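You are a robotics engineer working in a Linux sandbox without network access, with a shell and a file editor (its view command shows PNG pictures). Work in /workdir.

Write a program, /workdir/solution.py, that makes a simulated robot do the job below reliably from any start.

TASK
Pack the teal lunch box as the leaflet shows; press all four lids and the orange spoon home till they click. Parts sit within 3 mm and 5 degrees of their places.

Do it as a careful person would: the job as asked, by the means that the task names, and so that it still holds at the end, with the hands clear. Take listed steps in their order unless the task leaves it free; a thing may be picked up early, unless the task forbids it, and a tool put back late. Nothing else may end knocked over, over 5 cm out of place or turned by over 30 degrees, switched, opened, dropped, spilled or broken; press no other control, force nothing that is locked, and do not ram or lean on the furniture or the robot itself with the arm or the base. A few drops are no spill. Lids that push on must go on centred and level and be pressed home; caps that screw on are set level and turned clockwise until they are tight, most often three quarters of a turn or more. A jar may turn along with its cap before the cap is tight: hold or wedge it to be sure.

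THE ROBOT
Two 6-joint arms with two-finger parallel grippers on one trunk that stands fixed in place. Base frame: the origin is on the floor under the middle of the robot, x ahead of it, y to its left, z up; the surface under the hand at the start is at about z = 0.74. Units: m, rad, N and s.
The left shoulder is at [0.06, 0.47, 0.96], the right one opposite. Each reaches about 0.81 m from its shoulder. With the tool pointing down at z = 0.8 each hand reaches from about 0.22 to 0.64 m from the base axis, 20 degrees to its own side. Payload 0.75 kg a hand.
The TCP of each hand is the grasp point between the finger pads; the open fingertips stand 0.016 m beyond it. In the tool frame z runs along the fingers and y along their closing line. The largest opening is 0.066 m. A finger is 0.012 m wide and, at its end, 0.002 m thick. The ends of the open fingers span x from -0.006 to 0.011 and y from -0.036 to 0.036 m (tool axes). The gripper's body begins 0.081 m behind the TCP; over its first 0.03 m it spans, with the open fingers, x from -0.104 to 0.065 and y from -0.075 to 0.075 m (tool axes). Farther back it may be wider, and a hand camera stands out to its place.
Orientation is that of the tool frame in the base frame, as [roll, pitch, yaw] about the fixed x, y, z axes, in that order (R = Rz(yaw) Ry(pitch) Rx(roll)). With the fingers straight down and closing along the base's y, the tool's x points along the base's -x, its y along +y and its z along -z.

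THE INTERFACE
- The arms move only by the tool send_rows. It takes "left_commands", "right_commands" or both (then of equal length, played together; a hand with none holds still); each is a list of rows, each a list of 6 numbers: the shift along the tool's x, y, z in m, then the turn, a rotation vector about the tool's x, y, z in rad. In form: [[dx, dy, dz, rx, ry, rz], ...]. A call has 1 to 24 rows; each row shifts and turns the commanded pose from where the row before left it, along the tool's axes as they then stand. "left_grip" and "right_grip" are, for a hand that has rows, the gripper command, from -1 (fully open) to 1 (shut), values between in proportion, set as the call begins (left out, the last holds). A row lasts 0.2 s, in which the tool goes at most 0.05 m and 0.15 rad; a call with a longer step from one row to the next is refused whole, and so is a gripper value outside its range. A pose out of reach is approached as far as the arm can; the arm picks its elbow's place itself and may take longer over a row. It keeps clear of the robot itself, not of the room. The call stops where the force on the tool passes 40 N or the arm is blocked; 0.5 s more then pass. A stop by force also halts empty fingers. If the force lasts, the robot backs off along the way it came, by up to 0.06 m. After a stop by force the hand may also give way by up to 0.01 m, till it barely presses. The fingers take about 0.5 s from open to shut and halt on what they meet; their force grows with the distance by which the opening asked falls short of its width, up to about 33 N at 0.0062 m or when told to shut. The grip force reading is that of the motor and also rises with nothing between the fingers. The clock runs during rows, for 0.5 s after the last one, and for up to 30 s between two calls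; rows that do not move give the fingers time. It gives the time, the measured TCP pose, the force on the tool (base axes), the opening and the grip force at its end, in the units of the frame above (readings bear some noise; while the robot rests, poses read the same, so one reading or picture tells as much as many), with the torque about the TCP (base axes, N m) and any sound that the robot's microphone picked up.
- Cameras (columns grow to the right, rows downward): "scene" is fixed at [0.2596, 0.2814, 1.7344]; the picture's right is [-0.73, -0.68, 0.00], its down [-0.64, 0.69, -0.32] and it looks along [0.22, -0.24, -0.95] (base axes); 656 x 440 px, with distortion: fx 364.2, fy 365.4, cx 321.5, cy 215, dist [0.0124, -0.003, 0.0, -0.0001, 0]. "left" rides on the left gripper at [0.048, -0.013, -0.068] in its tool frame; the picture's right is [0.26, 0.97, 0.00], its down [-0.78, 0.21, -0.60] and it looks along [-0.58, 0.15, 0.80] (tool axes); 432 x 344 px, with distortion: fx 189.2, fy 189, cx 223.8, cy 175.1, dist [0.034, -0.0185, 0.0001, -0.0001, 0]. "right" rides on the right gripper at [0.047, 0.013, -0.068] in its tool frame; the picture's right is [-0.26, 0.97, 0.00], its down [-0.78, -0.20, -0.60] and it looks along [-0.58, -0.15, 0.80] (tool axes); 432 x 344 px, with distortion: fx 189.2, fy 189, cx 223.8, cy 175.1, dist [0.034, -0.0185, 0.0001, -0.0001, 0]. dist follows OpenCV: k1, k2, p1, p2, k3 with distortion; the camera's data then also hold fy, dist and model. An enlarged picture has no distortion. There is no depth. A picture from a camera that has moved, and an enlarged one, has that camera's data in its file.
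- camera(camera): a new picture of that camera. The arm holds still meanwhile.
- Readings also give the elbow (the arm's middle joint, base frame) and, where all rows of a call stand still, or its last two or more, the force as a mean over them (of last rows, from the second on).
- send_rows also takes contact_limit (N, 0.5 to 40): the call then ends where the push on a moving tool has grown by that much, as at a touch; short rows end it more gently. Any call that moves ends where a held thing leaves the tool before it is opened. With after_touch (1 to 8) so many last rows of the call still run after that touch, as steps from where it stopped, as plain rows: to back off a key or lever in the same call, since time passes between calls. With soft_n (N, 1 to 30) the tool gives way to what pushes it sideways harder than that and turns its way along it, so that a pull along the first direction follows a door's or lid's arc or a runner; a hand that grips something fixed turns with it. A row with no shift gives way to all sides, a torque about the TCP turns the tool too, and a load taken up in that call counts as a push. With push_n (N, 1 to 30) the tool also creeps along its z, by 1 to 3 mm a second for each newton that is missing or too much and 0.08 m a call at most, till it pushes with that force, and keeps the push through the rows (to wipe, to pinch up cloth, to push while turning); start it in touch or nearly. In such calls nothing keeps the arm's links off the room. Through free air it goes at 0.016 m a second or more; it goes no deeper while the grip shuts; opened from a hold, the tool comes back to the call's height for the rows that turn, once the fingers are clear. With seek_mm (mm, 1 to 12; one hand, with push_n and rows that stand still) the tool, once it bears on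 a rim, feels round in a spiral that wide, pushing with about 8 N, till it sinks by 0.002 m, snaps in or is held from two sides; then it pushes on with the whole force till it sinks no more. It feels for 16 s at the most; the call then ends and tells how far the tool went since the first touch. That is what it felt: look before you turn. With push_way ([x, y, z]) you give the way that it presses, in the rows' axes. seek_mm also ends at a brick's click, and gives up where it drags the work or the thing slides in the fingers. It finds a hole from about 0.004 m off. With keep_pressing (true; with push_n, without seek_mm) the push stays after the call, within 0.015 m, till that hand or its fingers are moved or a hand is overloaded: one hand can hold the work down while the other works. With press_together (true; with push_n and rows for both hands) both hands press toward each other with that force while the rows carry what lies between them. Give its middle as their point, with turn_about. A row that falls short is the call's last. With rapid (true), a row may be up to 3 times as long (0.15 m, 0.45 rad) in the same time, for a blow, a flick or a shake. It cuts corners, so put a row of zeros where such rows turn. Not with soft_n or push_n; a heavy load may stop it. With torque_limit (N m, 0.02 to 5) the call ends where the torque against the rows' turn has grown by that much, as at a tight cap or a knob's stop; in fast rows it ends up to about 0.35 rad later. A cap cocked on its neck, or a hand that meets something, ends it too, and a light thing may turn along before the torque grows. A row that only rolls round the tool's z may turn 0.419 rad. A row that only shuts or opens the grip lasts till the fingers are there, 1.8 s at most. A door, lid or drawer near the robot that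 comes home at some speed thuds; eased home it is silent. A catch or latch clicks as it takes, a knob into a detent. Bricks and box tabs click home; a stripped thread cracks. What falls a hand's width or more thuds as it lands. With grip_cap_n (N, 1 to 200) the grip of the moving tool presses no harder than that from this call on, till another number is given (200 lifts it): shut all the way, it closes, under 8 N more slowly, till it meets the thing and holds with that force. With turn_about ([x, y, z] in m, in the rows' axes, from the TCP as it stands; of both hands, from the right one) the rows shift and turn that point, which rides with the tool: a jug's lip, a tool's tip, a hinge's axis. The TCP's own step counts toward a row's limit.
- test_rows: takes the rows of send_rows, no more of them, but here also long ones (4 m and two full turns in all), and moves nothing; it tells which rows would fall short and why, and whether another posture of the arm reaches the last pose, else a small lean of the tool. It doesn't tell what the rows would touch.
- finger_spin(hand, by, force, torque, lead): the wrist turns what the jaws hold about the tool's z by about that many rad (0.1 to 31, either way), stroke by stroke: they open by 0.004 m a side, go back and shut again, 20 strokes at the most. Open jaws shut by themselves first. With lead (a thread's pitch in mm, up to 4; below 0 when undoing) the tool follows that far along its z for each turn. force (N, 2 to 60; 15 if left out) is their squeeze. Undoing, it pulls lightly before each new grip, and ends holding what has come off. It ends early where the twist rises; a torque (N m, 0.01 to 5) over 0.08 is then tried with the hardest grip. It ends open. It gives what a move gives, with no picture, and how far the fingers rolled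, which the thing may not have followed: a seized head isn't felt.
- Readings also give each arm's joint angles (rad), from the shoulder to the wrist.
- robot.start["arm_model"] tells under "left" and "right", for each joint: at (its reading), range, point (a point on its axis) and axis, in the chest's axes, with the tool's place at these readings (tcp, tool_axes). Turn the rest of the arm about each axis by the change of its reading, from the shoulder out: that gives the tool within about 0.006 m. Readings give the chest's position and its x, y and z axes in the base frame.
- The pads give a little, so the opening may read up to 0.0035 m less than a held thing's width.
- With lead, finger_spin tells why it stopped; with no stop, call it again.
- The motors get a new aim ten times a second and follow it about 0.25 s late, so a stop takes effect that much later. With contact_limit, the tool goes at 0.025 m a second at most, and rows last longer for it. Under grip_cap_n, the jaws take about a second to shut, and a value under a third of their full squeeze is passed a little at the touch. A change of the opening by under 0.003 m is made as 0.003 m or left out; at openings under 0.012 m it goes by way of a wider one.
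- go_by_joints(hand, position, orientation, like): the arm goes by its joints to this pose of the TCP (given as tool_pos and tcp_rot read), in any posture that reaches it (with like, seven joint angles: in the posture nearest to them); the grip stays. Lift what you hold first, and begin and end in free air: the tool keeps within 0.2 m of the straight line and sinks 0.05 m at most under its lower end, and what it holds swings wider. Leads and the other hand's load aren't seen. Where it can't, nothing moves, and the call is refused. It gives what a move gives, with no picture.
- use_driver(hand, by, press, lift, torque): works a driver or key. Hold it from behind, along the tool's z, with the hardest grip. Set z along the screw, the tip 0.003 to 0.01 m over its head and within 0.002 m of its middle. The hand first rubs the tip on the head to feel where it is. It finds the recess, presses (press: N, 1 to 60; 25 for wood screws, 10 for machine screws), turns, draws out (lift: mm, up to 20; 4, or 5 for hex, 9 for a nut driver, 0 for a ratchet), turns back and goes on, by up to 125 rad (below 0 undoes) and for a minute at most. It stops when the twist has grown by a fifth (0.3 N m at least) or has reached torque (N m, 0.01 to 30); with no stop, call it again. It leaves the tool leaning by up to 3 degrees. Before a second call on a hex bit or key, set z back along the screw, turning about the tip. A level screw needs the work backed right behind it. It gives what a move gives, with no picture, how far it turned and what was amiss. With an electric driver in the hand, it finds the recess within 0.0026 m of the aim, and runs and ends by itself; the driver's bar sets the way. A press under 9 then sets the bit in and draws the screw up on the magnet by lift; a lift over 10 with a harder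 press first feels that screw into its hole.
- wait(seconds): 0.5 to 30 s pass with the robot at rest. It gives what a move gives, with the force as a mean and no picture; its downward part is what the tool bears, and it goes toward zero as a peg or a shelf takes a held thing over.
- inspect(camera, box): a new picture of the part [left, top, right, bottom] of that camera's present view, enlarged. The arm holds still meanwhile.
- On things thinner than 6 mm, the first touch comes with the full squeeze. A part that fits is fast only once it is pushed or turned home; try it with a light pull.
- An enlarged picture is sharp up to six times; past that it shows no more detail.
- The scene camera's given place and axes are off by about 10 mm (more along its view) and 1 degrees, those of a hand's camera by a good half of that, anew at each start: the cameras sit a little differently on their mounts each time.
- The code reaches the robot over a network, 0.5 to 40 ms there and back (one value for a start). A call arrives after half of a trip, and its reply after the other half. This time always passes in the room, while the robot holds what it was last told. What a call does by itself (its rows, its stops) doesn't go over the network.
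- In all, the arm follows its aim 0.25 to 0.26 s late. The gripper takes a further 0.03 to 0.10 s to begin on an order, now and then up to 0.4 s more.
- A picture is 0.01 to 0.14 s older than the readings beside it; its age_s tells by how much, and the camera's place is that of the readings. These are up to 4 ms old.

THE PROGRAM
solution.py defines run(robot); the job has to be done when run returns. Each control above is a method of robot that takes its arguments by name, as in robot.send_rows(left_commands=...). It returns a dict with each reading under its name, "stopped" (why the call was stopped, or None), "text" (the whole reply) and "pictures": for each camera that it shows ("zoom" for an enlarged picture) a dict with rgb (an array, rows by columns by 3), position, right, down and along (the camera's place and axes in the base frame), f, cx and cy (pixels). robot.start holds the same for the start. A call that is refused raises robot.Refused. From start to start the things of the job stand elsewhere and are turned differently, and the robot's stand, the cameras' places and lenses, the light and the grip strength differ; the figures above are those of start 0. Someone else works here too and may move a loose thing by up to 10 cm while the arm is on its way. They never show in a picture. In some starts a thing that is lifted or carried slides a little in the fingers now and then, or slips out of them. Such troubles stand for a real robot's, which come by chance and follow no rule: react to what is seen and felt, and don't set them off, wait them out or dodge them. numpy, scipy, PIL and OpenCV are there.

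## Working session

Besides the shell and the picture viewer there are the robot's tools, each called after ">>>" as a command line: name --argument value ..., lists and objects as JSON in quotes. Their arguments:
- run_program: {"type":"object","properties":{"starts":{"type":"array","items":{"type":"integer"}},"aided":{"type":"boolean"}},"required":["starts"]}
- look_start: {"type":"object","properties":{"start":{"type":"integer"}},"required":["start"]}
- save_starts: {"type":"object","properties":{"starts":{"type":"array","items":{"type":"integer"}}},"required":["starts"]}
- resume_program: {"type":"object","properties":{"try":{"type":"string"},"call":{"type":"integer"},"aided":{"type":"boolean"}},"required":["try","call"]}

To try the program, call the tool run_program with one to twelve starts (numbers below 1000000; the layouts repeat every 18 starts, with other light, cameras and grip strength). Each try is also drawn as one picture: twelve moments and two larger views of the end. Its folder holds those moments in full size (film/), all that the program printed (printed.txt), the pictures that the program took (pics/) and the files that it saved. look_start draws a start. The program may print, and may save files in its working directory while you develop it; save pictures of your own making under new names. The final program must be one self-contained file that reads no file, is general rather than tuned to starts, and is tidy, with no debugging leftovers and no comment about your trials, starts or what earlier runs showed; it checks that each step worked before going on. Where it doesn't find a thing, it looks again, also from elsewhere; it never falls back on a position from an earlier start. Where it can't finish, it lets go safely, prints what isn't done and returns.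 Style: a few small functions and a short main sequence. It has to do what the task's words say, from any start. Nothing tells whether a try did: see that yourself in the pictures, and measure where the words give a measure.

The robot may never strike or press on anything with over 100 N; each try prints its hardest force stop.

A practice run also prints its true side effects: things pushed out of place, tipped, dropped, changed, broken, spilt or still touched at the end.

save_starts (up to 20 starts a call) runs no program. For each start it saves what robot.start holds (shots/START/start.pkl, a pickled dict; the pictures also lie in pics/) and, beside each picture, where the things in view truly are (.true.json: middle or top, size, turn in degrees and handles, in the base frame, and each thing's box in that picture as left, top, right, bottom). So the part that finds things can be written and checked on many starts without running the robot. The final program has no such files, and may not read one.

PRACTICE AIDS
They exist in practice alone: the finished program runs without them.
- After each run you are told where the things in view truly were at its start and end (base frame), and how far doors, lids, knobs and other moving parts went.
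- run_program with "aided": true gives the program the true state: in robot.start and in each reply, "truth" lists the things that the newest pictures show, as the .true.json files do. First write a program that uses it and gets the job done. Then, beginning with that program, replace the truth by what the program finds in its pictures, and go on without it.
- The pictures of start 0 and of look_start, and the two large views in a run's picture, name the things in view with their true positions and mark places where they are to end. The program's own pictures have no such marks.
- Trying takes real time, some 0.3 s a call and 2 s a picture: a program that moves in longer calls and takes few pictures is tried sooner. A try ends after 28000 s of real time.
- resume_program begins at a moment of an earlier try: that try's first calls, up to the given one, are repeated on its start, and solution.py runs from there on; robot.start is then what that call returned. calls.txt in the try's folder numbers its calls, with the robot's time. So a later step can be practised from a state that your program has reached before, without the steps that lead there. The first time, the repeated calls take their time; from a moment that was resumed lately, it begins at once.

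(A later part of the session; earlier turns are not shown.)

```bash
cd /workdir && cat src/70_work.py
```

```text
# ---------------------------------------------------------------- moving and looking

VIEWS = ((0.55, 65, 0), (0.42, 72, 25), (0.42, 55, -25), (0.45, 85, 0))  # distance, elevation and bearing


def above(bench, hand, tool, margin, gap):
    """That tool pose over the given one in which hand and load stay gap above all that is within margin of them."""
    depth = Relief(bench.standing(), tool[:3, 3], margin).depth(tool, hand.hull())
    return raised(tool, max(depth + gap, 0))


def travel(bench, hand, goal):
    """Goes to goal over the top of all things."""
    tops = [apply(thing.pose, thing.points)[:, 2].max() for thing in bench.standing() if thing.radius < 0.3]
    ceiling, hull = max(tops + [TABLE + 0.06]) + 0.032, hand.hull()
    start, end = (raised(tool, max(ceiling - apply(tool, hull)[:, 2].min(), 0)) for tool in (hand.tool.pose, goal))
    hand.trim[:] = 0
    hand.go(start, end, goal, speed=FAST)
    hand.restart()


def snap(eyes, *things):
    """Pictures by these eyes; one that is far from the things takes a close-up of them."""
    points = np.vstack([apply(thing.pose, thing.points) for thing in things])
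    return {eye: eye.picture(points if norm(points.mean(0) - eye.tool.pose[:3, 3]) > 0.2 else None) for eye in eyes}


def watch(bench, hand):
    """Takes an empty hand aside, to where its camera has the box in view."""
    goal = hand.view(bench.box.pose[:3, 3] + (0, 0, 0.12), 0.39, 29)
    if not hand.load and norm(offset(hand.tool.pose, goal)[:3]) > 0.04:
        travel(bench, hand, goal)
        if bench.box.found:
            bench.adjust(snap([hand], bench.box), bench.box)


def viewpoints(bench, middle, overhead):
    """Gives one eye after another that has middle in view: the overhead one on demand, then the nearer empty hand from several sides."""
    for hand in bench.hands:
        watch(bench, hand)
    if overhead:
        yield bench.overhead
    hand = min(bench.hands, key=lambda hand: norm(hand.shoulder - middle) + (hand.load is not None))
    hand.grip(WIDE_OPEN)
    for view in VIEWS:
        travel(bench, hand, hand.view(middle, *view))
        yield hand


def identify(bench, thing, pictures, middle, reach, likely, least):
    """Looks for a thing in one picture: first in the likely places, then anywhere within reach of middle."""
    picture, = pictures.values()
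    likely = [place for place in likely if len(bench.vacant(thing, place[None, :3, 3]))]
    if not bench.choose(thing, pictures, likely, STANDING, 0.4, lead=10 * (thing.ends > 1)):
        bench.choose(thing, pictures, bench.candidates(thing, picture, middle, reach), ROUGH + thing.askew, least)
    if thing.found and thing.radius > 0.1:
        bench.adjust(pictures, loose={thing: STANDING if likely else ROUGH})


def seek(bench, things, middle, reach, holders=()):
    """Looks for things around middle from one viewpoint after another. Holders gives likely places, by a thing's name.

    Some look alike, so all are first only rated, and those that show most clearly then claim their places first.
    """
    size = min(thing.radius for thing in things)
    for eye in viewpoints(bench, middle, overhead=size > 0.13):
        pictures = {eye: eye.picture(middle + grid((1, 1, 0), 1) * (reach + size / 2))}
        for thing, match in bench.adjust(pictures).items():
            thing.found &= not (thing in things and match.count > 20 and match.share < 0.4)
        for least in (np.inf, 0.55)[len(things) == 1:]:
            for thing in sorted(things, key=lambda thing: -thing.clarity):
                if not thing.found:
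                    identify(bench, thing, pictures, middle, reach, dict(holders).get(thing.name, ()), least)
        loose = [thing for thing in bench.standing() if bench.box not in thing.chain()]
        for one, other in combinations(loose, 2):
            if one.resembles(other) and {one, other} & set(things):
                bench.tell_apart((one, other), pictures[eye])
        if all(thing.found for thing in things):
            return True
    return False


def find_again(bench, thing):
    """Looks for a thing that is not where the map has it: nearby first, then farther around."""
    thing.attach(None)
    thing.found, middle, yaw = False, thing.pose[:3, 3] * (1, 1, 0) + (0, 0, TABLE), yaw_of(thing.pose)
    if not any(seek(bench, [thing], middle, reach) for reach in (0.13, 0.3)):
        raise Trouble(f"the {thing.name} is not to be found")
    if (thing.ends > 1 or thing in bench.trays) and np.cos(yaw_of(thing.pose) - yaw) < 0:
        thing.local = thing.local @ at(yaw=180)
    if thing not in [bench.box] + bench.trays:
        inside = (np.abs(inv(bench.box.pose) @ thing.pose)[:2, 3] < (0.11, 0.075)).all()
        thing.attach(bench.box if inside else min(bench.trays, key=lambda tray: norm((tray.pose - thing.pose)[:3, 3])))


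def take_stock(bench):
    """Looks from above whether all things are where the map has them, and finds those that aren't."""
    for hand in bench.hands:
        watch(bench, hand)
    for base in [bench.box] + bench.trays:
        pictures = snap([bench.overhead], base)
        matches = bench.adjust(pictures, base) if base.found else {}
        if total(matches, bench.family(base)).share < 0.35:
            find_again(bench, base)
            pictures = snap([bench.overhead], base)
            matches = bench.adjust(pictures, base)
        for thing in bench.family(base)[1:]:
            if thing in matches and matches[thing].count > 25 and matches[thing].share < 0.25 and base in bench.trays:
                place = bench.nudged(thing, pictures[bench.overhead], thing.local)
                thing.found = bench.choose(thing, pictures, [place], STANDING, 0.4) > 0
    for thing in bench.kit:
        if not thing.found:
            find_again(bench, thing)


def require(bench, matches, thing, least):
    """Counts a thing as lost unless it and what it carries have shown in the pictures."""
    if max(matches[thing].share, total(matches, bench.family(thing)).share) < least:
        thing.found = False
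        raise Trouble(f"the {thing.name} is not where it was")


# ---------------------------------------------------------------- handling things

FIRM = 36  # N, the hardest push for a part that clicks


def take(bench, hand, thing, grip, grips, squeeze=200):
    """Grips a thing, after two looks from close by."""
    watch(bench, bench.other(hand))
    hand.grip(WIDE_OPEN)
    travel(bench, hand, above(bench, hand, thing.pose @ grip, 25 * MM, 25 * MM))
    for first in (True, False):
        pictures = snap([hand], thing)
        require(bench, bench.adjust(pictures, thing), thing, 0.4)
        if thing.ends > 1 and bench.choose(thing, pictures, [thing.local, thing.local @ at(yaw=180)], PACKED, lead=10) > 1:
            raise Trouble(f"the {thing.name} lies the other way round")
        gate = above(bench, hand, raised(thing.pose @ grip, 10 * MM), 7 * MM, 6 * MM)
        if first or hand.miss(gate, TIP) > 2 * MM:
            hand.approach(raised(gate, 12 * MM), gate, thing.pose @ grip, TIP, 2 * MM)
    hand.grip(grips.loose if bench.box in thing.chain()[1:] else grips.wide)
    if not hand.lower(TIP, thing.pose @ grip) or hand.miss(thing.pose @ grip, TIP) > 4 * MM:
        raise Trouble(f"the fingers did not get down to the {thing.name}")
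    hand.grip(0, squeeze)
    if not hand.holds(grips.width):
        thing.found = False
        raise Trouble(f"the fingers did not close on the {thing.name} as they should")


def let_go(bench, hand, grips):
    """Opens the fingers a little, and draws them up along their pads till they are clear."""
    held = hand.width
    for more in (4 * MM, 7 * MM):
        if hand.width < held + 2.5 * MM:
            hand.grip(max(grips.loose, held + more))
    hand.load, across = None, hand.tool.pose[:3, 1]
    hand.shift(pose(14 * MM * ((0, 0, 1) - across[2] * across)) @ hand.tool.pose, TIP)
    hand.go(above(bench, hand, hand.tool.pose, 10 * MM, 20 * MM))


def slide_box(bench, hand, grip, grips, stand):
    """Slides the box over the table, and looks where it has ended."""
    box = bench.box
    try:
        take(bench, hand, box, grip, grips)
        way = [moved(box.pose, share * offset(box.pose, stand)) for share in (0.35, 0.7, 1)]
        box.attach(hand.tool)
        *stops, goal = way @ inv(box.local)
        hand.go(*stops, goal)
        hand.go(pose((goal - hand.tool.pose)[:3, 3]) @ goal)  # the box's drag holds the soft arm back
    finally:
        box.local, box.parent = flat(*box.pose[:2, 3], TABLE, yaw_of(box.pose)), None
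        hand.relax()
        let_go(bench, hand, grips)
    find_again(bench, box)


def stand_box(bench, jobs):
    """Brings the box to where both hands reach their places in it, unless it stands there."""
    for _ in range(3):
        slide = choose_stand(bench, jobs)
        if not slide:
            break
        slide_box(bench, *slide)


def fetch(bench, job):
    """Takes a thing and lifts it clear."""
    hand, thing = job.hand, job.thing
    grip, hold = choose_grip(bench, job)
    take(bench, hand, thing, grip, job.grips, job.squeeze)
    job.done = False
    leans = job.rocks and thing.parent in bench.trays and clearing(bench, thing, 2.5 * MM).any()
    away = clearing(bench, thing, 10 * MM) if leans else np.zeros(3)
    if thing.parent in bench.trays:
        job.origin = thing.parent, inv(thing.parent.pose) @ pose(away) @ thing.pose
    miss = apply(inv(hand.tool.pose) @ thing.pose @ grip, TIP) - TIP
    square, tray = thing.pose @ hold @ pose(-miss * (1, 0, 1)), thing.parent
    thing.local, thing.parent, hand.load = pose(miss * (1, 0, 1)) @ inv(hold), hand.tool, thing
    if abs(grip[2, 1] - hold[2, 1]) > 0.05 and tray in bench.trays:
        hand.go(square, speed=SLOW)  # what is taken askew jams in its holder; at full stretch the tray comes along a little
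        tray.local = pose((apply(hand.tool.pose, TIP) - apply(square, TIP)) * (1, 1, 0)) @ tray.local
    hand.go(raised(hand.tool.pose, 25 * MM), speed=SLOW)
    if away.any():
        raise BadHold(f"the {thing.name} lay against something, and has to be laid flat first")


def check_load(bench, job):
    """Sees how the held thing lies in the fingers and to its host.

    What shows badly is taken as it was last seen: a host that is covered, and glossy food that mirrors the box's walls.
    """
    hand, thing, base = job.hand, job.thing, job.host.chain()[-1]
    if not hand.holds(job.grips.width):
        raise Trouble(f"the {thing.name} has slipped out")
    pictures = snap([*bench.hands] + [bench.overhead] * job.covers, base, thing)
    fixed = [base, bench.other(hand), bench.overhead] * job.covers
    matches = bench.adjust(pictures, base, fixed=fixed + [thing] * (job.soft and base is bench.box and job.misfit()[1] < 42 * MM))
    if matches[thing].share < 0.7 and bench.has_slid(hand, pictures):
        bench.adjust(pictures, base, fixed=fixed)
        raise Trouble(f"the {thing.name} has slid in the fingers")
    if not job.covers or job.misfit()[1] > 18 * MM:
        require(bench, matches, base, 0.25)


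def aim(bench, job, tool, step, onward, play):
    """Brings the held thing to a step from its seat, and looks whether it is there."""
    hand = job.hand
    for _ in range(3):
        spot = apply(job.thing.local, job.thing.middle)
        hand.approach(above(bench, hand, raised(tool(step), 12 * MM), 4 * MM, 8 * MM), tool(step), tool(onward), spot, play)
        check_load(bench, job)
        if hand.miss(tool(step), spot) < 1.4 * play:
            break


def insert(bench, job):
    """Brings the held thing to its first gate, and lowers it through the others. Tells whether it has got to its seat."""
    hand, thing, (way_round, rise) = job.hand, job.thing, choose_seat(bench, job)
    far_end = at(yaw=180 * (thing.ends > 1 and job.place[:3, 0] @ (job.place[:3, 3] - hand.shoulder) < 0))
    end = pose((0, 0, rise + (1.5 if job.soft else -1.5) * MM))
    steps = [far_end @ step @ far_end for step in job.gates] + [end]  # the far end first, so that no joint has to turn back

    def tool(step):
        return job.place @ step @ way_round @ inv(thing.local)

    clear = raised(steps[0], (above(bench, hand, tool(steps[0]), 6 * MM, 6 * MM) - tool(steps[0]))[2, 3])
    onward = steps[2] if len(steps) > 2 else raised(end, 4 * MM)
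    aim(bench, job, tool, clear, clear if job.soft else onward, 2.5 * MM)
    for good in (1.2, 1.7, 0) if job.soft else (0,):
        aim(bench, job, tool, steps[0], onward, job.play)
        spot, way, free = apply(thing.local, thing.middle), [tool(step) for step in steps[1:]], True
        if job.sway:
            hand.lower(spot, *way[:-3])
            hand.wriggle(spot, way[-3], job.sway * job.place[:3, 1])
        if way:
            free = hand.lower(spot, *way[-2 * (job.sway > 0):])
            check_load(bench, job)
        aside, height, tilt = job.misfit()
        if aside < good * MM or not free:
            break
    most = (job.drop if job.soft and free else rise) + job.stroke + 4.5 * MM
    return aside < job.slack + job.leeway and height < most and (tilt < 1.1 * DEG or not job.covers)


def deliver(bench, job):
    """Puts the held thing on its seat, and lets go."""
    hand, thing, job.clicks = job.hand, job.thing, bench.robot.clicks
    watch(bench, bench.other(hand))
    if job.covers:
        require(bench, bench.adjust(snap([bench.other(hand), bench.overhead], job.host), job.host), job.host, 0.4)
    hover = job.place @ (job.gates or [at()])[0] @ choose_seat(bench, job)[0] @ inv(thing.local)
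    travel(bench, hand, above(bench, hand, hover, 25 * MM, 32 * MM))
    check_load(bench, job)
    if not insert(bench, job) and not job.clicked():
        raise Trouble(f"the {thing.name} did not go down on to its seat")
    if job.held_home:
        hand.press(FIRM, apply(thing.local, thing.middle))
        if not job.clicked():
            raise Trouble(f"the {thing.name} did not click")
    elif not job.soft:
        hand.relax()
    thing.attach(job.host)
    job.settle(job.stroke * (not job.clicked()))
    let_go(bench, hand, job.grips)


def may_stay(bench, job):
    """Whether a thing is on its seat, or else is food that lies close to it where no finger gets at it."""
    return job.seated(job.slack) or job.soft and job.seated(9 * MM) and pick_costs(bench, job)[0].min() > UNFIT / 2


def check_seat(bench, job):
    """Looks where a thing has come to lie. If nothing guides it, a look from straight above decides between that and the map."""
    thing, base, expected = job.thing, job.host.chain()[-1], job.thing.local
    job.hand.grip(WIDE_OPEN)
    matches = bench.adjust(snap(bench.hands, base), base, {thing: RELEASED})
    if job.clicked():
        thing.local, job.done = job.seat @ at(yaw=yaw_of(inv(job.seat) @ thing.local) / DEG * (thing.period < np.pi)), True
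        return
    require(bench, matches, thing, 0.3)
    if job.soft and job.seated(9 * MM):
        job.settle()
        seen = thing.local
        travel(bench, job.hand, job.hand.view(apply(thing.pose, thing.middle), 0.2, 88))
        bench.adjust(snap([job.hand], base), base, {thing: STANDING})
        thing.local = flat(*np.median([expected, seen, thing.local], axis=0)[:3, 3], yaw_of(thing.local))
        job.error = job.misfit()[0]
    if not may_stay(bench, job):
        raise Trouble(f"the {thing.name} does not sit right")
    if not job.stroke:
        job.settle()
        job.done = True


def tamp(bench, job):
    """Presses a thing home with the shut fingertips."""
    hand, thing = job.hand, job.thing
    top = apply(thing.pose, (*apply(job.grips.tools[0, 0], TIP)[:2], thing.points[:, 2].max()))
    goal = pose(top - apply(hand.tool.pose, TIP)) @ hand.tool.pose
    hand.grip(0)
    hand.approach(raised(goal, 22 * MM), raised(goal, 10 * MM), goal, TIP, 1.5 * MM)
    hand.lower(TIP, goal)
    hand.press(FIRM, TIP)
    hand.go(above(bench, hand, hand.tool.pose, 10 * MM, 20 * MM))


def put_back(bench, job):
    """Sets the held thing down where it came from."""
    host, seat = job.origin
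    deliver(bench, replace(job, host=host, seat=seat, gates=(at(z=22),), slack=4.5 * MM, sway=0, stroke=0, held_home=False, covers=False))


def carry_back(bench, job):
    """Takes the held thing to above where it came from."""
    hand, (host, seat) = job.hand, job.origin
    travel(bench, hand, raised(pose((host.pose @ seat - job.thing.pose)[:3, 3]) @ hand.tool.pose, 0.07))


def recover(bench, job):
    """After a mishap: frees the hand from what it touches, and finds what has been lost."""
    hand, thing = job.hand, job.thing
    slipped = hand.load and not hand.holds(job.grips.width)
    if slipped:
        thing.attach(None)
        hand.load, thing.found = None, False
    if hand.load:
        tilt = np.cross(thing.pose[:3, 2], (0, 0, 1)).clip(-0.1, 0.1)
        if job.sway and job.misfit()[0] < 10 * MM:  # what is wedged askew comes free when its low end is raised
            hand.go(raised(about(thing.pose[:3, 3], turn(tilt)), norm(tilt) * thing.radius) @ hand.tool.pose, speed=SLOW)
        hand.go(above(bench, hand, raised(hand.tool.pose, 10 * MM), 6 * MM, 10 * MM))
    else:
        hand.grip(max(hand.width + 3 * MM, job.grips.loose))
        hand.go(above(bench, hand, raised(hand.tool.pose, 30 * MM), 10 * MM, 20 * MM))
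    if slipped and job.misfit()[0] < 10 * MM:
        hand.grip(WIDE_OPEN)
        thing.attach(job.host)
        bench.choose(thing, snap(bench.hands, job.host), [raised(job.seat, job.stroke)], RELEASED, 0.65)
    lost = not all(other.found for other in bench.kit)
    if hand.load and (lost or job.covers):
        carry_back(bench, job)
    if lost:
        take_stock(bench)


def attempt(bench, job, rest, anew):
    """Tries once to get a part on to its seat. If it is still held, it is first set down and taken anew on demand."""
    if job.hand.load and anew:
        with suppress(BadHold):
            put_back(bench, job)
    if not job.hand.load and (anew or not may_stay(bench, job)):
        stand_box(bench, [job] + rest)
        fetch(bench, job)
    if job.hand.load:
        deliver(bench, job)
    check_seat(bench, job)
    for _ in range(2):
        if not job.done:
            tamp(bench, job)
            check_seat(bench, job)
    if not job.done:
        raise BadHold(f"the {job.thing.name} does not click")


def pack(bench, job, rest):
    """Gets one part on to its seat, in as many attempts as it takes. The rest are the jobs still to come."""
    mishap = None
    for number in range(12):
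        try:
            if mishap:
                recover(bench, job)
            attempt(bench, job, rest, anew=isinstance(mishap, BadHold) or number % 4 == 3)
            return
        except Trouble as trouble:
            print(f"{job.thing.name}: {trouble}")
            mishap, job.leeway = trouble, 0.2 * MM * number
    raise Trouble(f"the {job.thing.name} could not be packed")
```

```bash
cd /workdir && cat src/80_jobs.py src/90_main.py
```

```text
# ---------------------------------------------------------------- the leaflet

def list_jobs(bench):
    """The parts in the leaflet's order, with their places in the box. Its y leads to the side with the three rings."""
    box, lid, left, right = bench.box, bench.lid, bench.left, bench.right
    rolls = ((0, 0), (5, 1), (-5, 1), (10, 4), (-10, 4), (16, 9), (-16, 9))

    def along(z, *spots):
        return [(x, 0, z, yaw, cost) for x, cost in spots for yaw in (0, 180)]

    def divider(name, shape, seat, spots, gates, **symmetry):
        grips = Grips(3, along(30, *spots), (0, 12, 24, 35, 43, 51), rolls)
        return Job(bench.add(name, shape, thin=True, **symmetry), right, box, seat, grips, gates, play=0.8 * MM, drop=15 * MM, sway=2.2 * MM)

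    jobs = [divider("long divider", divider_shape(221, (3, 9, 35, 41)), at(0, 12.5, 4.3), ((-20, 0), (-55, 0.8), (65, 1)),
                    (at(-2.2, 0, 61, tilt=2), at(-1.8, 0, 56, tilt=2), at(1.2, 0, 49, tilt=2), at(0.8, 0, 39, tilt=2), at(z=29)), ends=2)]
    jobs += [divider("short divider", divider_shape(86), at(x, -32.5, 4.3, 90), ((0, 0), (16, 0.5), (-16, 0.5), (30, 1.5), (-30, 1.5)),
                     (at(2, 0, 56), at(2, 0, 50), at(-1, 0, 49), at(z=36), at(z=27)), period=180) for x in (6, 38)]
    pots = {colour: bench.add(f"{colour} {filling} pot", pot_shape(colour), 15)
            for colour, filling in (("green", "guacamole"), ("red", "salsa"), ("yellow", "queso"))}
    jobs += [Job(pot, left, box, at(x, 45, 4.3), Grips(48.5, [(0, 0, 25, 0, 0)]), (at(z=12),), drop=4 * MM)
             for pot, x in zip(pots.values(), (-70, 0, 70))]
    jobs += [Job(bench.add(f"{colour} pot lid", pot_lid_shape(colour), 15), left, pot, at(z=32), Grips(57, [(0, 0, 2.5, 0, 0)]),
                 (at(z=24),), play=0.8 * MM, stroke=4 * MM) for colour, pot in pots.items()]
    roll = Grips(36, [(x, 0, 18, 0, abs(x) / 3) for x in (0, -12, 12)])
    jobs += [Job(bench.add("foil burrito", burrito_shape(), 180), left, box, at(-53.2, y, 4.3), roll,
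                 (), play=0.7 * MM, slack=2.3 * MM, drop=40 * MM, squeeze=5, soft=True, rocks=True) for y in (-54.3, -10.8)]
    jobs += [Job(bench.add("blue ice pack", ice_shape(), 180), left, box, at(22, -32.5, 4.3, 90), Grips(20, [(0, 0, 37, 0, 0)]),
                 (at(z=50),), slack=2.3 * MM, drop=10 * MM, soft=True),
             Job(bench.add("mandarin", mandarin_shape(), 15), left, box, at(75.2, -32.5, 4.3), Grips(50, [(0, 0, 14, 0, 0)]),
                 (at(z=56),), slack=2.3 * MM, drop=10 * MM, squeeze=5, soft=True)]
    return jobs + [Job(lid, right, box, at(z=52), Grips(16, along(12, (0, 0), (15, 1), (-15, 1)), rolls=rolls[:3]),
                       (at(z=9),), play=0.6 * MM, slack=1.6 * MM, stroke=1 * MM, held_home=True, covers=True),
                   Job(bench.add("orange spoon", spoon_shape()), right, lid, at(21.2, -50, 9),
                       Grips(12, along(3, (-20, 0), (-10, 0.5), (-30, 0.5)), rolls=rolls[:3]), (at(z=13),), play=0.7 * MM, slack=2.2 * MM, stroke=9 * MM, held_home=True)]


def survey(bench, jobs):
    """Finds the box, the board and the tray, and the parts on these."""
    for hand in bench.hands:
        stops = viewpoints(bench, bench.box.pose[:3, 3] - (0, 0.1 * hand.sign, 0), overhead=True)
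        if not (hand.find_mount() or any(hand.find_mount() for _ in stops)):
            raise Trouble(f"the {hand.side} camera does not see its fingers")
    if not any(seek(bench, [bench.box], bench.box.pose[:3, 3], reach) for reach in (0.16, 0.3)):
        raise Trouble("the box is not to be found")
    for hand, name, width, colour in ((bench.left, "board", 228, "wood"), (bench.right, "tray", 268, "dark")):
        tray, parts = bench.add(name, tray_shape(width, colour), 180), [job.thing for job in jobs if job.hand is hand]
        if not any(seek(bench, [tray], bench.box.pose[:3, 3] - (0.04, 0.28 * hand.sign, 0), reach) for reach in (0.12, 0.2)):
            raise Trouble(f"the {name} is not to be found")
        tray.local = max((tray.local @ turned for turned in tray.symmetries), key=lambda place: place[0, 1])
        bench.trays.append(tray)
        surroundings = bench.add("surroundings", surroundings_shape(width, -hand.sign))
        surroundings.parent, surroundings.found = tray, True
        holders = {"long divider": [tray.pose @ at(0, 85, 4, yaw) for yaw in (0, 180)],
                   "short divider": [tray.pose @ at(x, 142, 4) for x in (60, -60)]}
        if not any(seek(bench, parts, tray.pose[:3, 3], reach, holders) for reach in (0.18, 0.3)):
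            raise Trouble("not found: " + ", ".join(part.name for part in parts if not part.found))
        for one, twin in combinations(parts, 2):
            if one.name == twin.name:
                one.local, twin.local = sorted((one.local, twin.local), key=lambda place: norm(place[:3, 3] - hand.shoulder))
        for part in parts:
            part.attach(tray)
    for hand in bench.hands:
        bench.adjust(snap([hand], bench.box))


# ---------------------------------------------------------------- the whole job

def give_up(bench, job):
    """Sets down what is still held: on the place that it came from if that can be done, or else gently beside it."""
    hand = job.hand
    with suppress(Trouble):
        recover(bench, job)
        if hand.load:
            put_back(bench, job)
    if hand.load:
        carry_back(bench, job)
        clearance = -Relief(bench.standing(), hand.tool.pose[:3, 3], 0).depth(hand.tool.pose, hand.hull())
        hand.lower(TIP, raised(hand.tool.pose, -clearance))
        let_go(bench, hand, job.grips)


def run(robot):
    bench = Bench(robot)
    jobs = list_jobs(bench)
    try:
        survey(bench, jobs)
        for number, job in enumerate(jobs):
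            pack(bench, job, jobs[number + 1:])
    except Trouble as trouble:
        print(f"Giving up: {trouble}.")
    for job in jobs:
        if job.hand.load is job.thing:
            with suppress(Trouble):
                give_up(bench, job)
    for hand in bench.hands:
        with suppress(Trouble):
            watch(bench, hand)
    undone = [job.thing.name for job in jobs if not job.done or job.error > 3 * MM]
    print("Not done: " + ", ".join(undone) if undone else "The lunch box is packed and closed.")
```

```bash
cd /workdir && awk 'length > 125 {print FILENAME":"FNR": "length}' src/*.py | awk '{print}' | tr '\n' ' '; echo; awk 'length > 132' src/*.py | wc -l; cat dev/rec.py; cat dev/none.py; cat lg
```

```text
src/20_shapes.py:119: 158 src/20_shapes.py:136: 129 src/20_shapes.py:158: 128 src/20_shapes.py:164: 139 src/20_shapes.py:178: 141 src/20_shapes.py:182: 129 src/30_vision.py:99: 130 src/30_vision.py:132: 140 src/30_vision.py:140: 126 src/40_arm.py:33: 129 src/40_arm.py:54: 131 src/40_arm.py:85: 144 src/40_arm.py:103: 127 src/40_arm.py:124: 132 src/40_arm.py:128: 133 src/40_arm.py:166: 126 src/40_arm.py:253: 126 src/40_arm.py:286: 139 src/40_arm.py:300: 127 src/40_arm.py:387: 128 src/50_bench.py:17: 126 src/50_bench.py:19: 127 src/50_bench.py:47: 128 src/50_bench.py:75: 134 src/50_bench.py:96: 129 src/50_bench.py:98: 131 src/50_bench.py:143: 130 src/50_bench.py:163: 130 src/60_plan.py:6: 126 src/60_plan.py:127: 127 src/60_plan.py:159: 133 src/60_plan.py:169: 127 src/70_work.py:40: 137 src/70_work.py:220: 130 src/70_work.py:296: 129 src/70_work.py:333: 138 src/80_jobs.py:15: 141 src/80_jobs.py:18: 138 src/80_jobs.py:19: 135 src/80_jobs.py:25: 128 src/80_jobs.py:30: 128 src/80_jobs.py:37: 170 
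15


import pickle, time, os, traceback
np.set_printoptions(precision=2, suppress=True, linewidth=220)
LOG = open('log.txt', 'w'); U = spread(1, 1, 1, 1, 1, 1); TAP = None; T0 = time.time()
import builtins
def say(*a): builtins.print(f'[{len(TAP.log)} {TAP.time:.0f} {time.time() - T0:.0f}]', *a, file=LOG, flush=True)
class Tap:
    """records every call"""
    def __init__(s, robot):
        s.r = robot; s.start = robot.start; s.Refused = robot.Refused; s.log = [('start', {}, dict(robot.start), None)]; s.tag = None; s.truth = {}; s.time = 0; s.limit = 2600; s.seen = {}; s.see(robot.start)
    def see(s, r):
        if r.get('truth'): s.truth = r['truth']; s.seen.update({x['name']: [x] for x in s.truth})
    def __getattr__(s, name):
        def f(**kw):
            if s.time > s.limit: raise TimeoutError
            r = getattr(s.r, name)(**kw); s.log.append((name, kw, r, s.tag)); s.see(r); s.time = r.get('time', s.time)
            odd = {k: v for k, v in r.items() if v is not None and ('out of reach' in k or not k.startswith(('left', 'right', 'chest'))) and 'times;' not in k and 'allow a turn' not in k and 'so far' not in k and k not in ('text', 'truth', 'pictures', 'time')}
            if odd or any(w in r.get('text', '') for w in ('click', 'thud', 'sound', 'heard')): say('   !!', odd, [l for l in r['text'].split('\n') if any(w in l for w in ('click', 'thud', 'sound', 'heard'))])
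            return r
        return f
    def save(s): pickle.dump(s.log, open('log.pkl', 'wb'))
def overlay(P, bodies, scene, k=2, reach=2, gamma=0.75):
    im = (255 * (np.clip(P.rgb, 0, 255) / 255) ** gamma).astype(np.uint8)
    im = cv2.resize(im, None, fx=k, fy=k, interpolation=cv2.INTER_CUBIC)
    for l in trace(P, bodies, scene, fine=True):
        e, c = find_edges(P, l, reach); j = (np.abs(e) + 99 * (c == 0)).argmin(1); m, c = e[np.arange(len(j)), j], c[np.arange(len(j)), j]; px = P.project(apply(l.body.pose, l.points))[0]
        for u, mm, cc in zip(px, m, c):
            col = (0, 255, 0) if cc > 0 and abs(mm) < 0.6 else (255, 255, 0) if cc > 0 and abs(mm) < 1.3 else (255, 0, 0) if cc > 0 else (255, 0, 255)
            cv2.circle(im, tuple(np.round(((u + .5) * k - .5) * 8).astype(int)), 9, col, -1, cv2.LINE_AA, 3)
    return im
def short(n): return ''.join(w[:3] for w in n.split())
def state(b):
    fr = b.kit + [f for h in (*b.hands, b.overhead) for f in (h.tool, h.camera)]
    return dict(frames=[(f.local.copy(), fr.index(f.parent) if f.parent else None, f.found) for f in fr], names=[t.name for t in b.kit], over=b.overhead.doubt,
                hands=[dict(bias=h.bias.copy(), memories=h.memories[-1:], doubt=h.doubt, q=h.q.copy(), width=h.width, load=b.kit.index(h.load) if h.load else None, arm=h.forearm.local, trim=h.trim.copy(), command=h.command.copy()) for h in b.hands])
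STATES = []
def versus(b, thing, host):
    """map and truth: thing in the host's frame"""
    def true(t):
        c = [x for x in TAP.truth if x['name'] == t.name] or getattr(TAP, 'seen', {}).get(t.name) if t is host else [x for x in TAP.truth if x['name'] == t.name]
        if not c: return None
        x = min(c, key=lambda x: norm(t.pose[:2, 3] - SHIFT[0] - x['centre'][:2])); return flat(*x['centre'], x['yaw'] * DEG)
    SHIFT = [np.zeros(2)]; h = true(host)
    if h is None: return ''
    SHIFT[0] = host.pose[:2, 3] - h[:2, 3]; a = true(thing)
    if a is None or h is None: return ''
    m = inv(h) @ a
    c = lambda t: pose((t.points.min(0) + t.points.max(0)) / 2); e = inv(host.pose @ c(host)) @ thing.pose @ c(thing)
    return f'true {m[:3, 3] / MM} yaw {yaw_of(m) / DEG:.0f} tilt {[x.get("tilt") for x in TAP.truth if x["name"] == thing.name]} map-true {(e - m)[:3, 3] / MM}'
def spy():
    g = globals(); adjust = Bench.adjust
    def adjust2(b, pictures, focus=None, loose=(), fixed=()):
        before = {h: h.tool.local for h in pictures}; n = len(TAP.log); STATES.append((n, TAP.tag, [h.side for h in pictures], focus and b.kit.index(focus), {b.kit.index(k): v for k, v in dict(loose).items()}, state(b)))
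        M = adjust(b, pictures, focus, loose, fixed)
        say('  look', *[f'{h.side[0]} {offset(before[h], h.tool.local) / U}' for h in pictures], ' '.join(f'{short(t.name)}:{m.share:.2f}/{m.count}' for t, m in M.items() if m.count > 9))
        for h, P in pictures.items():
            cv2.imwrite(f'v{n:04d}{h.side[0]}.jpg', overlay(P, b.things() + h.fingers, b.scene())[..., ::-1])
            if h.load: say('    in hand', h.load.local[:3, 3] / MM, Rotation.from_matrix(h.load.local[:3, :3]).as_euler('xyz') / DEG, ' in box', offset(np.eye(4), inv(b.box.pose) @ h.load.pose) / U, versus(b, h.load, b.box))
        return M
    Bench.adjust = adjust2
    swoop = Arm.swoop
    def swoop2(h, top, goal, spot, wrist):
        n = len(TAP.log); swoop(h, top, goal, spot, wrist); say('  swoop', len(TAP.log) - n, offset(goal @ pose(spot), h.read @ pose(spot)) / U, 'dq', (h.q[3:] - wrist) * 1000)
    tv = g['travel']
    def tv2(b, h, goal):
        r = h.reading(goal); tv(b, h, goal); say('  swoop travel', h.side[0], offset(r, h.read) / U)
    g['travel'] = tv2
    Arm.swoop = swoop2
    lower = Hand.lower
    def lower2(h, spot, *goals):
        ok = lower(h, spot, *goals); say('  lower', ok, offset(goals[-1] @ pose(spot), h.tool.pose @ pose(spot)) / U); return ok
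    Hand.lower = lower2
    press = Arm.press
    def press2(h, *a, **k):
        r = h.read; n = len(TAP.log); ok = press(h, *a, **k); say('  press', offset(r, h.read) / U, ' '.join('%.1f:%.0f%s' % ((x[2][h.side + '_tool_pos'][2] - r[2, 3]) / MM, x[2][h.side + '_force'][2], '*' * bool(x[2].get('heard'))) for x in TAP.log[n:])); return ok
    Arm.press = press2
    wr = Hand.wriggle
    def wr2(h, spot, goal, sway):
        wr(h, spot, goal, sway); say('  wriggle', offset(goal @ pose(spot), h.tool.pose @ pose(spot)) / U)
    Hand.wriggle = wr2
    slid = Bench.has_slid
    def slid2(b, h, P):
        l = h.load.local; r = slid(b, h, P)
        if r: say('SLID', offset(l, h.load.local) / U)
        return r
    Bench.has_slid = slid2
    g['print'] = lambda *a: say('TROUBLE', *a)
    cs = g['check_seat']
    def cs2(b, job):
        try: cs(b, job)
        finally: say('END', job.thing.name, np.array(job.misfit()) / U[[0, 0, 3]], 'done' * job.done, versus(b, job.thing, b.box))
    g['check_seat'] = cs2
    grip = Hand.grip
    def grip2(h, w, *a):
        grip(h, w, *a); say(f'  grip {h.side[0]} {w / MM:.1f} -> {h.width / MM:.1f}', TAP.log[-1][2][h.side + '_grip_force'])
    Hand.grip = grip2
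    def traced(name, show):
        f = g[name]
        def f2(*a, **k):
            say(name, *[x.thing.name if isinstance(x, Job) else getattr(x, 'name', getattr(x, 'side', '')) for x in a[1:]]); t = time.process_time()
            r = f(*a, **k)
            if show: say(' ', name, '->', show(r, *a), f'cpu {time.process_time() - t:.1f}')
            return r
        g[name] = f2
    def eul(m): return f'{apply(m, TIP) / MM} {Rotation.from_matrix(m[:3, :3] @ about_y(np.pi)).as_euler("yxz") / DEG}'
    for name, show in dict(seek=lambda r, *a: r, find_again=None, tamp=None, put_back=None, fetch=None, deliver=None, take_stock=None, choose_grip=lambda r, *a: (eul(r[0]), eul(r[1])[-16:]), choose_seat=lambda r, *a: (round(yaw_of(r[0]) / DEG), round(r[1] / MM, 1)),
                           choose_stand=lambda r, b, *a: (b.box.pose[:2, 3] / MM, round(yaw_of(b.box.pose) / DEG), r and (r[0].side, eul(r[1]), r[3][:2, 3] / MM, round(yaw_of(r[3]) / DEG)))).items():
        if name in g: traced(name, show)
real_run = globals().get('run')
def main(R):
    g = globals(); pk = g['pack']
    def pk2(b, job, rest): R.tag = job.thing.name; return pk(b, job, rest)
    g['pack'] = pk2
    real_run(R)
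def run(robot):
    global TAP
    TAP = Tap(robot); spy()
    try: main(TAP)
    except Exception: say(traceback.format_exc())
    finally: TAP.save(); pickle.dump(STATES, open('states.pkl', 'wb')); say('cpu', time.process_time())

#!/usr/bin/env python3
# lg RUN [from to] [-v]: compact log
import sys,re
a=[x for x in sys.argv[1:] if x[0]!='-']; v='-v' in sys.argv; q='-q' in sys.argv
lo,hi=(int(a[1]),int(a[2])) if len(a)>2 else (16,10**9)
cur=''; out=[]; n=0
def rnd(t): return re.sub(r'\s+',' ',re.sub(r'-?\d+\.\d*',lambda m:('%.1f'%float(m.group())).replace('-0.0','0').replace('.0','') if ':' not in t[max(0,m.start()-1):m.start()] else m.group()[1:],t)).replace('[ ','[').replace(' ]',']')
for l in open(f'/workdir/runs/{a[0]}/log.txt'):
    m=re.match(r'\[(\d+) (\d+) \d+\] (.*)',l)
    if not m:
        if lo<=n<=hi: print(l.rstrip()[:200])
        continue
    n,t=int(m.group(1)),m.group(3).strip()
    w=t.split()
    if 'stops so far' in t and 'stopped' not in t and 'heard' not in t: continue
    if w[0] in('fetch','deliver','tamp'): cur=''.join(x[:3] for x in w[1:])
    if not lo<=n<=hi or (w[0] in('choose_grip','choose_seat','choose_stand','seek') and '->' not in t): continue
    if q and w[0] in('look','in','swoop','grip','choose_seat','deliver','seek'): continue
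    if w[0]=='swoop':
        if not v: continue
    if w[0]=='grip' and not v and w[2]!='0.0': continue
    if w[0]=='look': t=' '.join(x for x in w if ':' not in x or x.startswith(('teal',cur or 'teal')))
    if w[0]=='in' and not v: t=t[t.index('in box'):]; t='   '+re.sub(r'true \[.*?\] yaw \S+ ','',t)
    print(n,rnd(t)[:260])
```

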